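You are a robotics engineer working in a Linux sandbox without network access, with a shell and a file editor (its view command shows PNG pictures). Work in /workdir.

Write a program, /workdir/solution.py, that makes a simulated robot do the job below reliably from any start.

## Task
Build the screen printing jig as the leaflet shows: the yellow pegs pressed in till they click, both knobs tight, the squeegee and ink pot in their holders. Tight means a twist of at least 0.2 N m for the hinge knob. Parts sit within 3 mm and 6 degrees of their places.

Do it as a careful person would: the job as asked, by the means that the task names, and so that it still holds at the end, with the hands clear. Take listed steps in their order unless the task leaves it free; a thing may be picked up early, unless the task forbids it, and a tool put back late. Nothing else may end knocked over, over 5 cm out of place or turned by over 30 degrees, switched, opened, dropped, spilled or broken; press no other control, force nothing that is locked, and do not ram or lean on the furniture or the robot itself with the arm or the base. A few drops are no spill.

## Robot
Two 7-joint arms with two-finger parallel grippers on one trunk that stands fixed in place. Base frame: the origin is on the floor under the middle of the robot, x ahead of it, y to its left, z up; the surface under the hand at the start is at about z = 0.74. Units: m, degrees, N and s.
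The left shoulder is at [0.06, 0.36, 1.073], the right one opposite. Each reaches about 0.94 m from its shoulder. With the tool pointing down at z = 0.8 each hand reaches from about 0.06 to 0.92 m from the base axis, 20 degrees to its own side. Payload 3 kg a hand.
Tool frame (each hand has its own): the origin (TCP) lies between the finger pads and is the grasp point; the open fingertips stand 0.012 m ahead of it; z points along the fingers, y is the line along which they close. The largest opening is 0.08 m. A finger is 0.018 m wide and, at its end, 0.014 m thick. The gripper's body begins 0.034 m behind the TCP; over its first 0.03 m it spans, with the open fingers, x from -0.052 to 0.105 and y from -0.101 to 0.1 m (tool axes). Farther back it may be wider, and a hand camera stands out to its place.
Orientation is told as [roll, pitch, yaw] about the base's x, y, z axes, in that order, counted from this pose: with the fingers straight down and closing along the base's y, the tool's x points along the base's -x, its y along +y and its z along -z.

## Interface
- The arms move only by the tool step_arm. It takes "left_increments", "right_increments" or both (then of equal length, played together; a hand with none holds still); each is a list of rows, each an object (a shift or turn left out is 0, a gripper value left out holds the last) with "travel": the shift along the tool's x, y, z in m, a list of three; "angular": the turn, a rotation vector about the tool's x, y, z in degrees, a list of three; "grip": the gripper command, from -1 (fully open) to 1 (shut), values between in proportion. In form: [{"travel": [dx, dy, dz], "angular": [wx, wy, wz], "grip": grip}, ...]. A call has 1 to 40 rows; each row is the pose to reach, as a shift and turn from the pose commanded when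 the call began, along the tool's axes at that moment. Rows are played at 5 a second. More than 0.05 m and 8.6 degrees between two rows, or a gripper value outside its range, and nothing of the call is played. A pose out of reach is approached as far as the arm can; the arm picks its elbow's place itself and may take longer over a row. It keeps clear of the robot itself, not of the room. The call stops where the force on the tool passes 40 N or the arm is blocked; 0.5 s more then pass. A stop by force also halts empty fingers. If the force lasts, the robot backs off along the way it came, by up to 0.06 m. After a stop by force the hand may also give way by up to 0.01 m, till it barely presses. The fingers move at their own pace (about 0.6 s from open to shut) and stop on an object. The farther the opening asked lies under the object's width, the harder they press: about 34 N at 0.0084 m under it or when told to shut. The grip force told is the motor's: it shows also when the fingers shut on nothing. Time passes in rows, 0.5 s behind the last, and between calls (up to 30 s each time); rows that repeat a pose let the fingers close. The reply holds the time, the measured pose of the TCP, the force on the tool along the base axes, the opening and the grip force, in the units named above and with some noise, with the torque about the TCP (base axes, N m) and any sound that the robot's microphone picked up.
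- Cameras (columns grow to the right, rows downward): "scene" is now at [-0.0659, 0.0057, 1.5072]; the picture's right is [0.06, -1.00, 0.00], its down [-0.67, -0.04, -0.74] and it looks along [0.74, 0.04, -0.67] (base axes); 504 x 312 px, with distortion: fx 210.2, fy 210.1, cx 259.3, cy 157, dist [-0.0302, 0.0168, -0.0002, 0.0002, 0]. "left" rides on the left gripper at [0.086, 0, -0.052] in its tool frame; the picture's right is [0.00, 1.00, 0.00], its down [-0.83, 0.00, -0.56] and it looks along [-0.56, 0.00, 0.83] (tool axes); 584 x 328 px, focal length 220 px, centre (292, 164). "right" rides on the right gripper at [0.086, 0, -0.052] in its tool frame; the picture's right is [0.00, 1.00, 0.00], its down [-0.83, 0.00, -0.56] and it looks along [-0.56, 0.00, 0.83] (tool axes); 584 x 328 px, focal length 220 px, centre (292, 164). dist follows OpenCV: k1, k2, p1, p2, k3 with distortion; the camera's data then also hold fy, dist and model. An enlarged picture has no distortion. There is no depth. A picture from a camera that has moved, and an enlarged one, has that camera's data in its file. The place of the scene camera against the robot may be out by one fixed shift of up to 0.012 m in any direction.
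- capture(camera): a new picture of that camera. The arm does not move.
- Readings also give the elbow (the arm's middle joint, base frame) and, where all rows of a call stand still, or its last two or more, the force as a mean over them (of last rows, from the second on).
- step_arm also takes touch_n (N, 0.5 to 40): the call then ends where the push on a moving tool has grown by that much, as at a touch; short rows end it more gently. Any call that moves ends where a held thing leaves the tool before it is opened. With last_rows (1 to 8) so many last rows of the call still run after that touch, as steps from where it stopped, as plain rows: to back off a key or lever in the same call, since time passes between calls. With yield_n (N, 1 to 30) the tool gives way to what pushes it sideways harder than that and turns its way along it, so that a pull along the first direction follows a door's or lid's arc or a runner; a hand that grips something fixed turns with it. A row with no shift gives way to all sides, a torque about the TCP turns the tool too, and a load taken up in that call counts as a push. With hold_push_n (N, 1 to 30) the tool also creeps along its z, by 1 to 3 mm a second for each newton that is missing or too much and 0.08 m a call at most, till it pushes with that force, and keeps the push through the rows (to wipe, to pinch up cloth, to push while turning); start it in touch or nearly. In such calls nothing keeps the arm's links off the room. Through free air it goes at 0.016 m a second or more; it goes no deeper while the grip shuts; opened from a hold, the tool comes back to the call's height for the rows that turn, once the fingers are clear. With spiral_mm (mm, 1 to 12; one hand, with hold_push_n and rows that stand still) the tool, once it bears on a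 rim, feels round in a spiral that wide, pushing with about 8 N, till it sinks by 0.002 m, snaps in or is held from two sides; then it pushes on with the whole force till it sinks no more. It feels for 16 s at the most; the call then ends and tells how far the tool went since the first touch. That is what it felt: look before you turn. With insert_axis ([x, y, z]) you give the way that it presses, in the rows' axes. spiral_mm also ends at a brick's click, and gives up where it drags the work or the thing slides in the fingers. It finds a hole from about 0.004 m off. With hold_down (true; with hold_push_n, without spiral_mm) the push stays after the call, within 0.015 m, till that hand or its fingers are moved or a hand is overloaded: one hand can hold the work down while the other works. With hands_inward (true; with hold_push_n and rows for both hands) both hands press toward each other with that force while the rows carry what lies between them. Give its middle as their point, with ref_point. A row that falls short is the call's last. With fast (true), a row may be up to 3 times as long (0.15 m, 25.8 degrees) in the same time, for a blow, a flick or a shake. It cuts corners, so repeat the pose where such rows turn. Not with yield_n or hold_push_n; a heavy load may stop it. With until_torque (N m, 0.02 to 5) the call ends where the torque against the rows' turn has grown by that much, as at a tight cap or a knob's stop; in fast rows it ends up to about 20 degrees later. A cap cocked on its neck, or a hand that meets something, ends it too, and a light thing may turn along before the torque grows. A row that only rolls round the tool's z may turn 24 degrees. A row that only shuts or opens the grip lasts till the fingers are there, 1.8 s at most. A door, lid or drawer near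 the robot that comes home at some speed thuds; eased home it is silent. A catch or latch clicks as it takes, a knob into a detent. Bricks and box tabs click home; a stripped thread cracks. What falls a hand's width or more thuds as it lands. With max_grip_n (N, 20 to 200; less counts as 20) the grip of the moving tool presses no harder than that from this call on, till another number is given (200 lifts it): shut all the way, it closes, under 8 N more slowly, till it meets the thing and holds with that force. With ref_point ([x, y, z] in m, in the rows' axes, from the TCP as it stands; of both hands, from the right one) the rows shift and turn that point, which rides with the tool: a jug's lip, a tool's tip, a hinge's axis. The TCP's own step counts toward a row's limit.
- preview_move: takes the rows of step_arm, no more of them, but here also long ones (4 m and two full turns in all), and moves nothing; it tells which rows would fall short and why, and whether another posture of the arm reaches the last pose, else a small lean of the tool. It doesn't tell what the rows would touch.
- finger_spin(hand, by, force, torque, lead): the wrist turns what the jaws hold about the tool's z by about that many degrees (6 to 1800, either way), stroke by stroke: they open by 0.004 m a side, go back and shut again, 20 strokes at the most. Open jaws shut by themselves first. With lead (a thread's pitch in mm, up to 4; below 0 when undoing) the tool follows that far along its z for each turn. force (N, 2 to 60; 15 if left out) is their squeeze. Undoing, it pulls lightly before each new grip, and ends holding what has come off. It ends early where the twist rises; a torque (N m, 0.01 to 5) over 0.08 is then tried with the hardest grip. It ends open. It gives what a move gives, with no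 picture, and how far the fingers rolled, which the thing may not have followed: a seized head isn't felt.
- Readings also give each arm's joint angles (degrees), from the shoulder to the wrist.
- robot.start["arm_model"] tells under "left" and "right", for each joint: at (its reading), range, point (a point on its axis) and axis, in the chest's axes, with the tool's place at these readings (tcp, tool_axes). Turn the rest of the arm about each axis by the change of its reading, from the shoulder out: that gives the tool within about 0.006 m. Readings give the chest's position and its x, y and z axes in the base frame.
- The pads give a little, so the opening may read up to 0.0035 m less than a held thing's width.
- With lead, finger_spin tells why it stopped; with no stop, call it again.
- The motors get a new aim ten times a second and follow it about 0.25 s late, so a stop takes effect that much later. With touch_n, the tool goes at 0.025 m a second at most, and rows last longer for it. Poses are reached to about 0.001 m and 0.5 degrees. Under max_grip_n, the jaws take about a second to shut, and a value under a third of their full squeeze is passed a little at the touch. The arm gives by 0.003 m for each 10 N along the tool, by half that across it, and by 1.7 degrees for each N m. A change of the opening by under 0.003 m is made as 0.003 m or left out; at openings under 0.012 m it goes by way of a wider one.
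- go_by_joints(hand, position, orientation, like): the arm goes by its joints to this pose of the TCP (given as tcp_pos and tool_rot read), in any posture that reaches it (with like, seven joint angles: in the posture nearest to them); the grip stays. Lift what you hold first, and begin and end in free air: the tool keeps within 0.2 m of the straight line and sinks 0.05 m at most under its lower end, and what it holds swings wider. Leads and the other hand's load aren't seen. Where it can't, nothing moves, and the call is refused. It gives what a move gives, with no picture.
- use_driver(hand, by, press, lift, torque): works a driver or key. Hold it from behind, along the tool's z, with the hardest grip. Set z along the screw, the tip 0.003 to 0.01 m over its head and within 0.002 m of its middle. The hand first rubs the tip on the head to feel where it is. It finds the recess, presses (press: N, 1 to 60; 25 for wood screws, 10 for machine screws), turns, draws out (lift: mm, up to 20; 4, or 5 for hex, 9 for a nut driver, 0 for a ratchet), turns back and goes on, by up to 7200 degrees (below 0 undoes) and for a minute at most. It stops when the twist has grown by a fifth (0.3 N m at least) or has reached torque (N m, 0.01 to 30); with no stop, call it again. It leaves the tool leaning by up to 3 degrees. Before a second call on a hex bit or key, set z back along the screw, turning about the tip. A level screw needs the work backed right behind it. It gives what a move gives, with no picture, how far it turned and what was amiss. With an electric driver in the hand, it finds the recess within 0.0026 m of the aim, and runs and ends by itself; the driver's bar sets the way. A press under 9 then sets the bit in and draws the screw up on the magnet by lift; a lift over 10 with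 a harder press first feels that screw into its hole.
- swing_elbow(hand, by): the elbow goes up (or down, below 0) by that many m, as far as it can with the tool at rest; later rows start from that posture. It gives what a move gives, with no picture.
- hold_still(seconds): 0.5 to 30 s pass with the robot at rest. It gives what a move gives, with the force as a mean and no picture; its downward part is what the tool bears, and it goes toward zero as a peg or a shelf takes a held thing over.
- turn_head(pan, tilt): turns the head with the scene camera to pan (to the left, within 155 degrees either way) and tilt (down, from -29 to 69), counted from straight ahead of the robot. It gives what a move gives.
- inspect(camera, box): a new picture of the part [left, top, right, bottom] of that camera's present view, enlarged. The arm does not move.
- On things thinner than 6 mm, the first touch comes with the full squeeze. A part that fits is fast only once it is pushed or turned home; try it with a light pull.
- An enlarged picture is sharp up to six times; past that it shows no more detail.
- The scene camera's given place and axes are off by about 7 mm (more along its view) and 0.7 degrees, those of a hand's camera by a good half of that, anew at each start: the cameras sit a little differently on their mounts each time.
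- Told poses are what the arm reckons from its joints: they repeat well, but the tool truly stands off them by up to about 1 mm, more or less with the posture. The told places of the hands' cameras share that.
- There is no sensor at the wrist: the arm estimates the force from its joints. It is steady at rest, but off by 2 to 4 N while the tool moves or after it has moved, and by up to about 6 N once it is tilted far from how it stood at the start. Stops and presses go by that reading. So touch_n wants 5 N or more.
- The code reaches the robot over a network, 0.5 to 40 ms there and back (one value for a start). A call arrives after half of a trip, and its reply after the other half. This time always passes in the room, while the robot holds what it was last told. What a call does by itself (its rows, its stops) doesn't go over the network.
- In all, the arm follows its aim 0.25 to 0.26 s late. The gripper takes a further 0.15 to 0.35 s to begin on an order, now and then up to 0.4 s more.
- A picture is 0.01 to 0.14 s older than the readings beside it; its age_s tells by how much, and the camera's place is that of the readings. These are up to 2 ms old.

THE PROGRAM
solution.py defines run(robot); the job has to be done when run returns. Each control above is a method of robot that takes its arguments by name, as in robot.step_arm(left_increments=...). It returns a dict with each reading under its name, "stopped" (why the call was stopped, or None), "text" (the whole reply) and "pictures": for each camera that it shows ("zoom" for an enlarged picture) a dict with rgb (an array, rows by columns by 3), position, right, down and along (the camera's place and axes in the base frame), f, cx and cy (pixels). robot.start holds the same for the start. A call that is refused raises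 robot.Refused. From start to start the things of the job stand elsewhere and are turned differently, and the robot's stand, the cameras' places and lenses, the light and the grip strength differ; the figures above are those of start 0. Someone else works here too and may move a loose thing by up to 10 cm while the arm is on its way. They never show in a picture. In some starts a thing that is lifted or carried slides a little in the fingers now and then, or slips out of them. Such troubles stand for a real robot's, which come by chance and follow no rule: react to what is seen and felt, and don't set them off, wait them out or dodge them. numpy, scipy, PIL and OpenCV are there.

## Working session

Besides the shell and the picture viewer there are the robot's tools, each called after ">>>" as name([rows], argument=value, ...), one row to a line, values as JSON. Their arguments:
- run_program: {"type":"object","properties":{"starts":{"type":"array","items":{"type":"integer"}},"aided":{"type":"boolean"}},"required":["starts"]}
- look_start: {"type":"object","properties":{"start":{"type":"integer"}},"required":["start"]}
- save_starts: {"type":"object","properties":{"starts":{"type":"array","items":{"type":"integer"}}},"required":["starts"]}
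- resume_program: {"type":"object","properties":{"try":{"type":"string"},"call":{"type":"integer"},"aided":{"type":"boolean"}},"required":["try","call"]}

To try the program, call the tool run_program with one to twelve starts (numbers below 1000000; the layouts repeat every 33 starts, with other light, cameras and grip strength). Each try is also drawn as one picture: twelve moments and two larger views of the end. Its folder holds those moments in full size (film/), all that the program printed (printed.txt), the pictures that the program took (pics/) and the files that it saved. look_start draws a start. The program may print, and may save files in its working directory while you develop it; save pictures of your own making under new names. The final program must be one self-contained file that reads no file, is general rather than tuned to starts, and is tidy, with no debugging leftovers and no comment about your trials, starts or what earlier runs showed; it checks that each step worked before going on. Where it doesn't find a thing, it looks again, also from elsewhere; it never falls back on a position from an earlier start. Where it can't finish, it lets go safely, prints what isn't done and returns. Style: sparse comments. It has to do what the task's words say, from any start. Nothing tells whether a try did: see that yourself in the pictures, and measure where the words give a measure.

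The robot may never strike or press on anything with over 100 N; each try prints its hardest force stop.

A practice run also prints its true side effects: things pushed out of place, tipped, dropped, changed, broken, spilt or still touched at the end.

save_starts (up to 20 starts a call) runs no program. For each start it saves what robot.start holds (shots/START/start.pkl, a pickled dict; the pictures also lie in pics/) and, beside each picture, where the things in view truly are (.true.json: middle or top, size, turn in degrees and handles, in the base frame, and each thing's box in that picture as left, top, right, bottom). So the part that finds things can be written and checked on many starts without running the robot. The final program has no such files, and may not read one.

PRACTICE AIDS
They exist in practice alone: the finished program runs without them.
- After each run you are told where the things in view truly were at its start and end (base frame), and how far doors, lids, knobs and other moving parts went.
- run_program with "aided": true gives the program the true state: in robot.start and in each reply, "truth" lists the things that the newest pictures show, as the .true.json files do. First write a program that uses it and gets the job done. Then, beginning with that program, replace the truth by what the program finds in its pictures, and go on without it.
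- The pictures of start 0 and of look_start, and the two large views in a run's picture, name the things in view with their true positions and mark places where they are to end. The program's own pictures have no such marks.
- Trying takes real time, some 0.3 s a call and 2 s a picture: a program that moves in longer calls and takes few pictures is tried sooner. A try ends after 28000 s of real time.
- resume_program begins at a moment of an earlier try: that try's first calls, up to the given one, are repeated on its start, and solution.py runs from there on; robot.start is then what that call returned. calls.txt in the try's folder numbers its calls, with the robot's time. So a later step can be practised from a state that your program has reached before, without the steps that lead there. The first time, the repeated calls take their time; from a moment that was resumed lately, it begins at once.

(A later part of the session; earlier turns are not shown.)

```bash
cd /workdir; wc -l src/*.py
```

```text
   270 src/10_geometry.py
   182 src/15_parts.py
    38 src/17_hand.py
   395 src/20_vision.py
   239 src/30_arm.py
   249 src/40_plan.py
   288 src/50_bench.py
   619 src/60_job.py
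  2280 total
```

```bash
cd /workdir; cat src/60_job.py
```

```text
# ---------------------------------------------------------------- handling parts

class Handling(Bench):
    def placings(self, kind, seat, relief):
        places = self.base.pose @ seat.pose @ kind.likenesses
        return {arm: Access(arm, grasps_of(kind), places, relief, GAPS_TO_LEAVE, seat.drop) for arm in self.arms}

    def plan(self, thing, seat=None):
        relief = self.relief(thing)
        return plan_for(thing, self.arms, relief, seat and self.placings(thing.kind, seat, relief))

    def grip(self, arm, kind, pose, grasp, width):
        """Shuts the fingers on a part at a pose. They square and centre it as the planned grasp has it."""
        tool = pose.inv() @ arm.pose
        closing = grasp.R[:, 1]
        tool = Pose(tool.p + closing * (closing @ (grasp.p - tool.p)), align(tool.R[:, 1], closing) @ tool.R)
        arm.set_jaws(0)
        if not -4 * MM < arm.width - width < 2.5 * MM:
            raise Setback(f"the fingers did not get the {kind.name}")
        arm.load = Load(kind, tool.inv(), arm.width)

    def pick(self, thing, plan):
        arm, kind = plan.arm, thing.kind
        tool = plan.place @ plan.grasp
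        up = unit(Z - tool.R[:, 1] * tool.R[2, 1])
        top = max(thing.corners[:, 2].max() + 0.03 - tool.p[2], 0.04)
        self.travel(arm, tool.moved(top * up), self.relief(thing).opening(tool, plan.width))
        view = arm.look(thing.corners, margin=0.02)
        seen = refine([view], kind, plan.place, spread_of((1.5, 1.5, 0.3), 0.5, 2), self.things(thing))
        if seen.score < 0.65 * thing.score or norm(seen.pose @ kind.corners - plan.place @ kind.corners).max() > 4 * MM:
            raise Setback(f"the {kind.name} is not where it was")
        tool = seen.pose @ plan.grasp
        self.mishaps.append(tool)
        if not (arm.feel(tool.moved((top - 0.018) * up), 4 * MM) and arm.feel(tool) or norm(arm.pose.p - tool.p) < 1.5 * MM):
            raise Setback(f"something is in the way of the fingers at the {kind.name}")
        self.grip(arm, kind, seen.pose, plan.grasp, plan.width)
        arm.load.origin = tool
        self.loose.remove(thing)
        arm.rise(0.006, 0.003)
        if not arm.rise(self.lift_needed(arm)):
            raise Setback(f"the {kind.name} does not come up")
        self.mishaps.pop()

    def lift_needed(self, arm):
        points = arm.load.pose @ arm.load.kind.skin
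        return max(0.015 - self.relief().clearance(stack([arm.aim]), points, 6)[0], 0.02)

    def look_at_load(self, arm):
        view = arm.look(arm.held.corners, margin=0.008)
        self.look_in_hand(arm, [view])
        return view

    def let_go(self, arm):
        """Opens a little and lifts the hand off. Returns the part as it was left."""
        thing, width = arm.held, arm.load.width + MM
        arm.load = None
        arm.set_jaws(min(self.relief().opening(arm.pose, round(width, 3)), width + 0.01))
        self.loose.append(thing)
        arm.rise(max(thing.corners[:, 2].max() + 0.03 - arm.aim.p[2], 0.04), 0.008)
        return thing

    def hand_over(self, giver, seat):
        """Passes the load to the other hand, in a grasp that suits the seat."""
        taker, kind, relief = self.other(giver), giver.load.kind, self.relief()
        grasps = grasps_of(kind)
        self.look_at_load(giver)
        near = Beside(grasps, giver.load.pose.inv(), round(giver.load.width + MM, 3))
        for index, _ in islice(ranked(grasps, self.placings(kind, seat, relief)[taker], near), 6):
            grasp, width = grasps.poses[index], grasps.widths[index]
            meeting = self.meeting(giver, taker, giver.load.pose @ grasp, relief)
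            if meeting:
                break
        else:
            raise Setback(f"the hands can't pass the {kind.name}")
        self.travel(giver, meeting)
        view = self.look_at_load(giver)
        back = Pose((0, 0, -0.045))
        try:
            self.travel_beside(taker, giver.held.pose @ grasp @ back, min(width + 0.01, WIDE_OPEN))
            giver.check_load()
            hands = [Thing(part, arm.pose) for arm in self.arms for part in (fingers(round(arm.width, 4)), BODY)]
            self.look_in_hand(giver, [view, taker.look(giver.held.corners, margin=0.01)], hands)
            pose = giver.held.pose
            if not taker.feel(pose @ grasp, 3 * MM) and norm(taker.pose.p - (pose @ grasp).p) > 2 * MM:
                raise Setback(f"the hands met over the {kind.name}")
            self.grip(taker, kind, pose, grasp, width)
        except Setback:
            self.withdraw(taker, width)
            raise
        width, giver.load = giver.load.width, None
        self.withdraw(giver, width)
        taker.check_load()
        return taker

    def withdraw(self, arm, width):
        """Opens a hand and takes it away from the other."""
        arm.set_jaws(width + 0.01)
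        arm.move(arm.aim @ Pose((0, 0, -0.03)), step=0.006)
        arm.move(arm.aim @ Pose((0, 0, -0.06)))
        self.park(arm)

    def travel_beside(self, arm, target, opening):
        """Brings a hand to a pose near the other hand, from its own side."""
        self.travel(arm, target.moved((0, 0.08 * arm.sign, 0.04)), opening, alone=False)
        if not arm.move(target, step=0.02):
            raise Setback(f"the {arm.side} arm was stopped on its way")

    def meeting(self, giver, taker, between, relief):
        """A pose of the giving hand at which the other can take up its pose relative to it."""
        a, b = Z, between.R[:, 2]
        across = unit(a - b) * -giver.sign
        up = unit(np.cross(np.cross(across, 1e-3 * X - a - b), across))
        frame = np.array([np.cross(across, up), across, up])
        turns = [turn(Z, yaw) @ turn(X, pitch) @ turn(Y, roll) @ frame
                 for yaw in (0, -20, 20) for pitch in (0, -8, 8) for roll in range(-180, 180, 20)]
        middle = np.mean([tray.pose.p for tray in self.trays.values()], axis=0)
        tools = Pose(np.tile([min(middle[0] - 0.07, 0.68), 0, self.table], (len(turns), 1)), turns)
        points = np.vstack([BODY_POINTS, between @ BODY_POINTS, giver.load.pose @ giver.load.kind.skin])
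        tools = tools.moved(np.outer(np.maximum(0.03 - relief.clearance(tools, points, 12), 0.09), Z))
        cost = giver.effort(tools, 100) + taker.effort(tools @ between, 100)
        return next((tools[k] for k in np.argsort(cost)[:3] if np.isfinite(cost[k]) and giver.can_reach(tools[k])), None)

    def poses_to_leave(self, arm, places, relief, drop=0.0):
        """The tool's poses that put its load at the places, and their costs."""
        tools = places @ arm.load.pose.inv()
        cost = arm.effort(tools, 52)
        fit = np.isfinite(cost)
        cost[fit] += relief.crowding(tools[fit], round(arm.load.width + MM, 3), GAPS_TO_LEAVE, drop)
        return tools, cost

    def free_places(self, arm, relief, count, shun):
        """Some different places on the trays where the hand can lay its load, with their costs."""
        kind, level = arm.load.kind, self.table + TRAY_HEIGHT
        spots = np.vstack([tray.pose @ lattice((-0.135, -0.12, 0), (0.11, 0.12, 0), 0.025) for tray in self.trays.values()])
        turns = [turn(Z, yaw) @ lie @ turn(Z, spin) for yaw in range(0, 360, 20) for lie in kind.lies
                 for spin in (0, 90, 180, 270) if spin % (kind.period or 90) == 0 and (spin == 0 or abs(lie[2, 2]) < 0.5)]
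        turns = [R for R in turns if (R @ arm.load.pose.R[2])[2] < -0.6]
        places = stack([Pose(spot - R @ kind.middle - ((kind.corners - kind.middle) @ R[2]).min() * Z, R)
                        for spot in spots[relief.height(spots, 12) < level + MM] for R in turns] or [arm.held.pose])
        places = places[np.isfinite(arm.effort(places @ arm.load.pose.inv(), 52))]
        places = places[relief.clearance(places, kind.skin, 6) > -MM]
        places = places[relief.height(places @ kind.corners[::3]).min(1) > level - MM]
        tools = places @ arm.load.pose.inv()
        cost = (arm.effort(tools, 52) + 4 * norm(tools.p - arm.aim.p) + 6 * np.abs(places.p[:, 1])
                + sum(relief.clearance(places, kind.skin, margin) < -MM for margin in (14, 24)))
        if shun:
            cost += 20 * ramp(norm(places @ kind.middle[None] - shun.middle)[:, 0], kind.radius + 0.12, 0)
        options = []
        for k in np.argsort(cost):
            if len(options) < count and not any(
                    norm(places.p[k] - place.p) < 0.12 and norm(rotvec(places.R[k].T @ place.R)) < 50 for _, place in options):
                if np.isfinite(self.poses_to_leave(arm, places[k:k + 1], relief, 1.5 * MM)[1][0]):
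                    options.append((cost[k], places[k]))
        return options

    def set_down(self, arm, seat=None, shun=None):
        """Lays the load on a free place on a tray; if a seat is given, one from which it can be taken there."""
        kind, relief = arm.load.kind, self.relief()
        options = self.free_places(arm, relief, 12 if seat else 1, shun)
        if not options and arm.load.origin:
            options = [(0, arm.load.origin @ arm.load.pose)]
        if not options:
            raise Setback(f"there is no room to set the {kind.name} down")
        if seat:
            placings = self.placings(kind, seat, relief)
            options = [(0.3 * cost + prospect(Thing(kind, place), self.arms, relief, placings), place) for cost, place in options]
        place = min(options, key=lambda option: option[0])[1]
        self.travel(arm, (place @ arm.load.pose.inv()).raised(0.03))
        with suppress(Setback):
            self.look_at_load(arm)
        self.lay(arm, place @ arm.load.pose.inv())

    def lay(self, arm, tool):
        if arm.feel(tool.raised(0.005), 3 * MM):
            arm.feel(tool.raised(-0.003), 0.7 * MM, 5)
        self.let_go(arm)

    def pushers(self, thing, way, opening):
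        """Tool poses with the fingertips just behind a thing, for pushing it a level way without wedging it down."""
        points = thing.pose @ thing.kind.skin
        ahead = points[np.abs((points - thing.middle) @ np.cross(Z, way)) < opening / 2 + 0.015]
        rear, low = (ahead @ way).min(), points[:, 2].min() + 2.5 * MM
        top = ahead[ahead @ way < rear + 4 * MM, 2].max()
        spot = thing.middle + way * (rear - thing.middle @ way - 0.017)
        axes = [tool_axes(heading(way) + yaw, (0, lean)) for yaw in (0, 180) for lean in range(-20, 21, 5)]
        tools = stack([Pose(spot - FINGER_LENGTH * R[:, 2] - 0.012 * way * max(R[:, 2] @ -way, 0), R)
                       for R in axes if 0.018 * (R[:, 2] @ way) < max(top - low - MM, MM)])
        return tools.moved(np.outer(low - (tools @ finger_points(opening, 0))[:, :, 2].min(1), Z))

    def push(self, arm, tool, stroke, opening):
        """Sets the fingertips down at a pose, and moves them by a level stroke. Returns how far they went."""
        self.travel(arm, tool.raised(0.05), opening)
        if not arm.feel(tool, 3 * MM):
            raise Setback("something is in the way of the fingers")
        arm.feel(tool.moved(stroke), 4 * MM, 25)
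        moved = arm.pose.p - tool.p
        arm.move(arm.aim.moved(-0.008 * unit(stroke)), step=0.004)
        arm.rise(0.05)
        return moved

    def roll(self, arm, tool, stroke):
        """Rolls a round part under the shut fingertips."""
        self.travel(arm, tool.raised(0.04), 0)
        if arm.feel(tool.raised(0.006), 3 * MM) and not arm.feel(tool.raised(-0.004), 0.6 * MM, 5):
            arm.move(arm.aim.raised(-MM), arm.aim.moved(stroke - MM * Z), step=2 * MM)
        arm.rise(0.004, MM)
        arm.rise(0.05)

    def shoves(self, thing, placings):
        """Ways to push or roll a part elsewhere: cost, deed and the part's expected shift."""
        relief, whole, kind = self.relief(thing), self.relief(), thing.kind
        opening = round(float(np.clip(kind.radius - 0.02, 0, 0.05)), 3)

        def options(deed, tools, stroke, shift, opening, *arguments):
            places = thing.pose.moved(np.outer(np.linspace(0.3, 1, 6), shift))
            places = Pose(places.p, [places.R] * 6)
            if relief.clearance(places, kind.skin, 0).min() > -3 * MM and relief.height(places[-1] @ kind.middle, 0) > self.table + MM:
                cost = whole.crowding(tools.raised(MM), opening, (0,))
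                cost += np.mean([relief.crowding(tools.moved(share * stroke), opening, (0,)) for share in np.linspace(0.2, 1, 5)], 0)
                arm = min(self.arms, key=lambda arm: (cost + arm.effort(tools)).min())
                cost += arm.effort(tools)
                if np.isfinite(cost.min()):
                    yield (cost.min() + prospect(Thing(kind, places[-1]), self.arms, relief, placings),
                           partial(deed, arm, tools[cost.argmin()], stroke, *arguments), shift)

        for way in turn(Z, heading(thing.pose.R[:, 0 if kind.period else 2]) + np.arange(0, 360, 45)) @ X:
            for length in (0.025, 0.055):
                yield from options(self.push, self.pushers(thing, way, opening), way * (length + 0.008), way * length, opening, opening)
        if kind.period == 0 and abs(thing.pose.R[2, 2]) < 0.3:
            top = np.r_[(thing.pose @ kind.core.mean(0))[:2], thing.corners[:, 2].max() + FINGER_LENGTH]
            for way in np.outer((1, -1), unit(np.cross(Z, thing.pose.R[:, 2]))):
                tools = stack([Pose(top - 0.007 * way, tool_axes(heading(way) + yaw)) for yaw in (-90, 90)])
                yield from options(self.roll, tools, 0.028 * way, 0.014 * way, 0)


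# ---------------------------------------------------------------- the job

class Job(Handling):
    def line_up(self, arm, seat):
        """From just above the seat, the tool's pose that has the load in it."""
        kind = arm.load.kind
        for _ in range(3):
            tools, cost = self.poses_to_leave(arm, self.base.pose @ seat.pose @ kind.likenesses, self.relief(), seat.drop + MM)
            if np.isinf(cost.min()):
                return None
            cost += norm(rotvec(arm.aim.R.T @ tools.R)) / 400
            self.travel(arm, tools[cost.argmin()].raised(seat.entry + 0.018))
            views = [arm.look(np.vstack([arm.held.corners, self.base.pose @ seat.pose @ kind.corners]), margin=0.008),
                     arm.look(self.base.corners)]
            self.look_in_hand(arm, views[:1])
            self.follow_base(views, [arm.held])
            tools = self.base.pose @ seat.pose @ kind.likenesses @ arm.load.pose.inv()
            tool = tools[norm(rotvec(arm.aim.R.T @ tools.R)).argmin()]
            if norm((tool.p - arm.aim.p)[:2]) < 0.008 and norm(rotvec(arm.aim.R.T @ tool.R)) < 5:
                return tool
        return None

    def insert(self, arm, seat, tool):
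        """Lowers the load into its seat. Returns whether it is far enough in to be let go."""
        def left():
            return arm.pose.p[2] - tool.p[2]

        room = self.relief().headroom(stack([tool]), round(arm.load.width + MM, 3), GAPS_TO_LEAVE[0])[0]
< truncated lines 266-299 >
....middle) < 2.2 * MM and angle(seen.pose.R[:, 2], Z) < 5

    def sits(self, arm, thing, seat, sunk=0.0):
        """Whether a new look, or else one from another side, shows a part in its seat."""
        kind = thing.kind
        views = [arm.look(self.place_of(thing, seat) @ kind.corners, margin=0.025), arm.look(self.base.corners)]
        self.follow_base(views)
        place = self.place_of(thing, seat).raised(-sunk)
        if self.shown_at(views[:1], kind, place, self.jig(seat)):
            return True
        views = [self.view_from(arm, place @ kind.middle, kind.radius + 0.04, 0.17 + kind.radius * 0.7, side_on, 25)
                 for side_on in (-50, 50)]
        return self.shown_at(views, kind, place, self.jig(seat))

    def press_home(self, thing, seat):
        """Presses on a part's top with shut fingers. Returns the arm."""
        kind, place = thing.kind, self.place_of(thing, seat)
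        above = kind.skin[norm(kind.skin[:, :2]) < 0.012]
        spot = place @ (above[:, 2].max() * Z)
        tools = stack([Pose(spot - FINGER_LENGTH * R[:, 2], R)
                       for yaw in range(0, 360, 15) for lean in (0, 10, 20) for R in [tool_axes(yaw, (0, lean))]])
        crowding = self.relief(thing).crowding(tools.raised(2 * MM), 0, (0,))
        cost, arm = min(((arm.effort(tools) + crowding, arm) for arm in self.arms), key=lambda option: option[0].min())
        if np.isinf(cost.min()):
            raise Setback(f"the {kind.name} can't be pressed home")
        tool = tools[cost.argmin()]
        self.travel(arm, tool.raised(seat.entry + 0.02), 0)
        if not arm.feel(tool.raised(-2 * MM), 1.5 * MM, 6):
            self.clicked |= arm.press(FIRM_PUSH if kind in PUSH_FITS else LIGHT_PUSH) or arm.pose.p[2] < tool.p[2] + 0.5 * MM
        arm.rise(0.04)
        arm.set_jaws(WIDE_OPEN)
        return arm

    def secure(self, arm, thing, seat):
        """Counts a part as mounted once it is home, pressing it there if need be."""
        kind = thing.kind
        if kind is PEG and not self.clicked or not self.sits(arm, thing, seat):
            arm = self.press_home(thing, seat)
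            if kind is PEG and not self.clicked or not self.sits(arm, thing, seat):
                raise Setback(f"the {kind.name} is not home in its seat")
        self.mount(thing, seat)

    def mount(self, thing, seat):
        self.loose.remove(thing)
        self.mounted[seat] = thing.kind, self.base.pose.inv() @ self.place_of(thing, seat)

    def deliver(self, arm, seat, route):
        if route == "hand over":
            arm = self.hand_over(arm, seat)
        if route == "set down":
            self.set_down(arm, seat)
        elif not self.seat(arm, seat):
            self.set_down(arm, seat)
            self.look_at_base(arm)

    def unload(self, arm):
        """Puts down what a hand still holds."""
        for _ in range(2):
            if arm.holding:
                with suppress(*TROUBLES):
                    arm.rise(self.lift_needed(arm))
                    self.set_down(arm)
        if arm.holding:
            with suppress(Setback):
                arm.feel(arm.aim.raised(self.table - arm.held.corners[:, 2].min()))
                self.let_go(arm)

    def recover(self):
        """Empties the hands and lifts them clear."""
        for arm in self.arms:
            arm.aim = arm.pose
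        for arm in self.arms:
            self.unload(arm)
            if arm.load:
                self.last_seen[arm.load.kind], arm.load = arm.held.middle, None
            if arm.aim.p[2] < self.table + 0.12:
                arm.set_jaws(max(arm.width + 0.008, 0.02))
                arm.rise(0.05, 0.008)
        if self.trays:
            with suppress(*TROUBLES):
                self.look_at_base(self.nearer(self.base.pose.p))

    def persist(self, action, *arguments, tries=8):
        """Repeats an action after setbacks."""
        for left in range(tries, 0, -1):
            try:
                return action(*arguments)
            except TROUBLES as trouble:
                print(f"Setback: {trouble}.")
                self.recover()
                if left == 1:
                    raise

    def free_seats(self, kind):
        return [seat for seat in STEPS[kind] if seat not in self.mounted]

    def next_pair(self, kind):
        """A loose part of the kind and a free seat for it."""
        def distance(thing, seat):
            return norm(self.base.pose @ seat.pose.p - self.nearer(thing.middle).shoulder)

        seats = self.free_seats(kind)
        if self.missing(kind) and (kind in self.last_seen or not any(thing.kind is kind for thing in self.loose)):
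            self.search(kind, self.last_seen.pop(kind, None))
        things = sorted((thing for thing in self.loose if thing.kind is kind), key=lambda thing: not self.over_base(thing))
        if kind is PEG:
            return min(things, key=lambda thing: min(self.plan(thing, seats[0]).cost, 99) - 99 * self.over_base(thing)), seats[0]
        order = min((seats, seats[::-1]), key=lambda order: sum(distance(*pair) ** 4 for pair in zip(things, order)))
        return things[0], order[0]

    def over_base(self, thing, shift=0.0):
        """Whether a thing lies on the base, or in its way if that is slid nearer by a shift."""
        return any((np.abs(self.base.pose.inv() @ (thing.middle + d * X))[:2] < (0.125, 0.12)).all() for d in np.linspace(0, shift, 3))

    def seat_under(self, thing):
        """The free seat that a part is in, or on its way into."""
        for seat in self.free_seats(thing.kind):
            error = self.place_of(thing, seat).inv() @ thing.pose
            if norm(error.p[:2]) < 2.5 * MM and error.p[2] < seat.entry - MM and norm(rotvec(error.R)[:2]) < 15:
                return seat
        return None

    def confirm(self, thing):
        seen = self.examine(thing)
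        if not seen:
            self.last_seen[thing.kind] = thing.middle
            raise Setback(f"the {thing.kind.name} has gone from its place")
        return seen

    def mount_one(self, kind):
        thing, seat = self.next_pair(kind)
        thing = self.confirm(thing)
        entered = self.seat_under(thing)
        if entered and kind is KNOB:
            return self.mount(thing, entered)
        if entered and (kind is PEG or entered not in self.pressed):
            self.pressed.add(entered)
            self.clicked = False
            return self.secure(self.nearer(thing.middle), thing, entered)
        self.pressed.clear()
        plan = self.plan(thing, seat)
        if not plan.route:
            return self.make_room(thing, seat)
        self.pick(thing, plan)
        self.deliver(plan.arm, seat, plan.route)

    def put_aside(self, thing, shun):
        """Takes a part out of another thing's way."""
        thing = self.confirm(thing)
        plan = self.plan(thing)
        if not plan.route:
            return self.make_room(thing, None)
        self.pick(thing, plan)
        self.set_down(plan.arm, None, shun)

    def make_room(self, thing, seat):
        """Helps a part that can't be grasped, by moving it or a neighbour."""
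        placings = seat and self.placings(thing.kind, seat, self.relief(thing))
        options = list(self.shoves(thing, placings))
        for other in self.loose:
            if other is not thing and norm(other.middle - thing.middle) < other.kind.radius + 0.12:
                cost = prospect(thing, self.arms, self.relief(thing, other), placings)
                if cost < 30:
                    options.append((cost + 0.5 * self.plan(other).cost, partial(self.put_aside, other, thing), np.zeros(3)))
        cost, deed, shift = min(options, key=lambda option: option[0], default=(np.inf, None, None))
        if np.isinf(cost):
            raise Setback(f"the {thing.kind.name} can't be grasped")
        deed()
        thing.pose = thing.pose.moved(shift)

    def knob_stretch(self, base):
        return max(min(arm.stretch(Pose(base @ seat.pose.p + 0.01 * Z, DOWN)) for arm in self.arms) for seat in STEPS[KNOB])

    def draw_base_near(self, overhang):
        """Pulls the base by a pin till upright hands reach both knobs, or it stands out so far before the trays."""
        front = max(tray.corners[:, 0].min() for tray in self.trays.values())
        pulls = np.arange(0, max(self.base.corners[:, 0].min() - front + overhang, 0.001), 0.005)
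        pull = next((pull for pull in pulls if self.knob_stretch(self.base.pose.moved(-pull * X)) < 0.69), pulls[-1])
        for _ in range(6):
            for thing in [thing for thing in self.loose if self.over_base(thing, pull)][:1]:
                self.put_aside(thing, self.base)
        if pull < 0.012:
            return
        tools = stack([Pose(pin - R @ (FINGER_LENGTH * Z) + (MM + 0.009 * np.sin(np.radians(abs(lean)))) * Z, R)
                       for pin in self.base.pose @ PINS for yaw in (-90, 90) for lean in range(-20, 21, 5)
                       for R in [tool_axes(yaw, (0, lean))]])
        arm, relief = self.nearer(self.base.pose.p), self.relief()
        cost = (arm.effort(tools) + relief.crowding(tools.raised(0.5 * MM), 0.014, (3 * MM,))
                + 40 * np.abs(tools.p[:, 1] - self.base.pose.p[1]) + 4 * tools.p[:, 0])
        if np.isinf(cost.min()):
            raise Setback("the base's pin is out of reach")
        grasp = self.base.pose.inv() @ tools[cost.argmin()]
        self.travel(arm, (self.base.pose @ grasp).raised(0.05), relief.opening(tools[cost.argmin()].raised(MM), 0.014))
        self.follow_base([arm.look(self.base.corners)])
        if arm.feel((self.base.pose @ grasp).raised(0.012), 4 * MM):
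            arm.feel(self.base.pose @ grasp, MM)
        opening, start, before = arm.width, arm.pose.p, self.base.pose.p[0]
        arm.set_jaws(0)
        if abs(arm.width - 0.0075) < 0.003:
            arm.move(arm.aim.moved(-pull * X), step=0.004)
        self.base.pose = self.base.pose.moved((arm.pose.p - start) * (1, 1, 0))
        arm.set_jaws(opening)
        arm.rise(0.05)
        self.look_at_base(arm)
        if before - self.base.pose.p[0] < pull - 0.01:
            raise Setback("the base did not come along")

    def put_base_back(self):
        """Pushes the base back to where it stood, by its near edge."""
        stroke = (self.home.p - self.base.pose.p) * (1, 1, 0)
        if norm(stroke) < 0.02:
            return
        way, arm = unit(stroke), self.nearer(self.base.pose.p)
        tools = self.pushers(self.base, way, WIDE_OPEN)
        cost = (arm.effort(tools) + self.relief().crowding(tools, WIDE_OPEN, (0,))
                + self.relief(self.base).crowding(tools.moved(0.008 * way), WIDE_OPEN, (0,)))
        if np.isinf(cost.min()):
            raise Setback("there is no room to push the base back")
        moved = self.push(arm, tools[cost.argmin()], stroke + 0.01 * way, WIDE_OPEN)
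        self.base.pose = self.base.pose.moved(max(moved @ way - 0.008, 0) * way)
        self.look_at_base(arm)
        if norm(self.home.p - self.base.pose.p) > 0.02:
            raise Setback("the base is not back in its place")

    def tighten(self, seat):
        """Runs a knob down its post till it is tight."""
        def tools():
            return stack([Pose(self.base.pose @ pose.p + 0.0215 * Z, R) for R in turn(Z, np.arange(0, 360, 10)) @ DOWN])

        pose = self.mounted[seat][1]
        arm = min(self.arms, key=lambda arm: arm.stretch(tools()[0]))
        k = np.abs(arm.twist(tools())).argmin()
        self.travel(arm, tools()[k].raised(0.04), 0.04)
        self.follow_base([arm.look(self.base.corners)])
        if not arm.feel(tools()[k]):
            raise Setback("the fingers don't get round the knob")
        for _ in range(4):
            reply = self.link.call("finger_spin", hand=arm.side, by=1080, lead=1, torque=KNOB_TORQUE)
            arm.aim = arm.pose
            if "torque asked" in reply["text"]:
                break
        arm.set_jaws(0.04)
        arm.rise(0.04)
        knob = Thing(KNOB, self.base.pose @ seat.pose)
        if not self.sits(arm, knob, seat, KNOB_TRAVEL):
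            self.unmount(seat)
            raise Setback("the knob has not run down its post")
        self.mounted[seat] = KNOB, seat.pose.raised(-KNOB_TRAVEL)
        if "torque asked" not in reply["text"]:
            raise Setback("the knob is not tight")
        self.tight.add(seat)

    def unmount(self, seat):
        """Counts a part as loose again."""
        kind, pose = self.mounted.pop(seat)
        self.loose.append(Thing(kind, self.base.pose @ pose))

    def check(self):
        """Looks the jig over for parts that have come out of their holders."""
        arm = self.nearer(self.base.pose.p)
        self.look_at_base(arm)
        for seat, (kind, pose) in list(self.mounted.items()):
            if kind in (POT, SQUEEGEE) and not self.sits(arm, Thing(kind, self.base.pose @ pose), seat):
                self.unmount(seat)

    def prepare(self):
        def from_changing_sides(action, *arguments):
            swings = iter((0, 30, -30, 15, -15, 45, -45, 0))
            self.persist(lambda: action(*arguments, next(swings)))

        from_changing_sides(self.find_base)
        self.home = self.base.pose
        for arm in self.arms[::-1]:
            from_changing_sides(self.stock_up, arm)
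        self.persist(self.draw_base_near, 0.05)

    def work_on(self, kind):
        """Does the next thing that a step of the leaflet needs."""
        for seat in STEPS[KNOB]:
            if seat in self.mounted and seat not in self.tight:
                return self.tighten(seat)
        return self.mount_one(kind)

    def undone(self, kind):
        return sum(seat not in (self.tight if kind is KNOB else self.mounted) for seat in STEPS[kind])

    def step(self, kind):
        if kind is PLATEN and self.undone(kind) and self.knob_stretch(self.base.pose) > 0.697:
            self.persist(self.draw_base_near, 0.085)
        for _ in range(8 * len(STEPS[kind])):
            if self.undone(kind):
                self.persist(self.work_on, kind)
        if self.undone(kind):
            raise Setback(f"the {kind.name} does not get into its seat")

    def build(self):
        if not self.trays:
            self.prepare()
        for _ in range(2):
            if any(map(self.undone, STEPS)):
                for kind in STEPS:
                    self.step(kind)
                self.persist(self.put_base_back)
                self.persist(self.check)

    def leave(self):
        for arm in self.arms:
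            with suppress(*TROUBLES):
                self.unload(arm)
                self.park(arm)
        undone = [f"{self.undone(kind)} {kind.name}" for kind in STEPS if self.undone(kind)]
        print("Not done: " + ", ".join(undone) + "." if undone else "The jig is built.")


def run(robot):
    job = Job(robot)
    try:
        job.build()
    except TROUBLES as trouble:
        print(f"Stopped: {trouble}.")
    job.leave()
```

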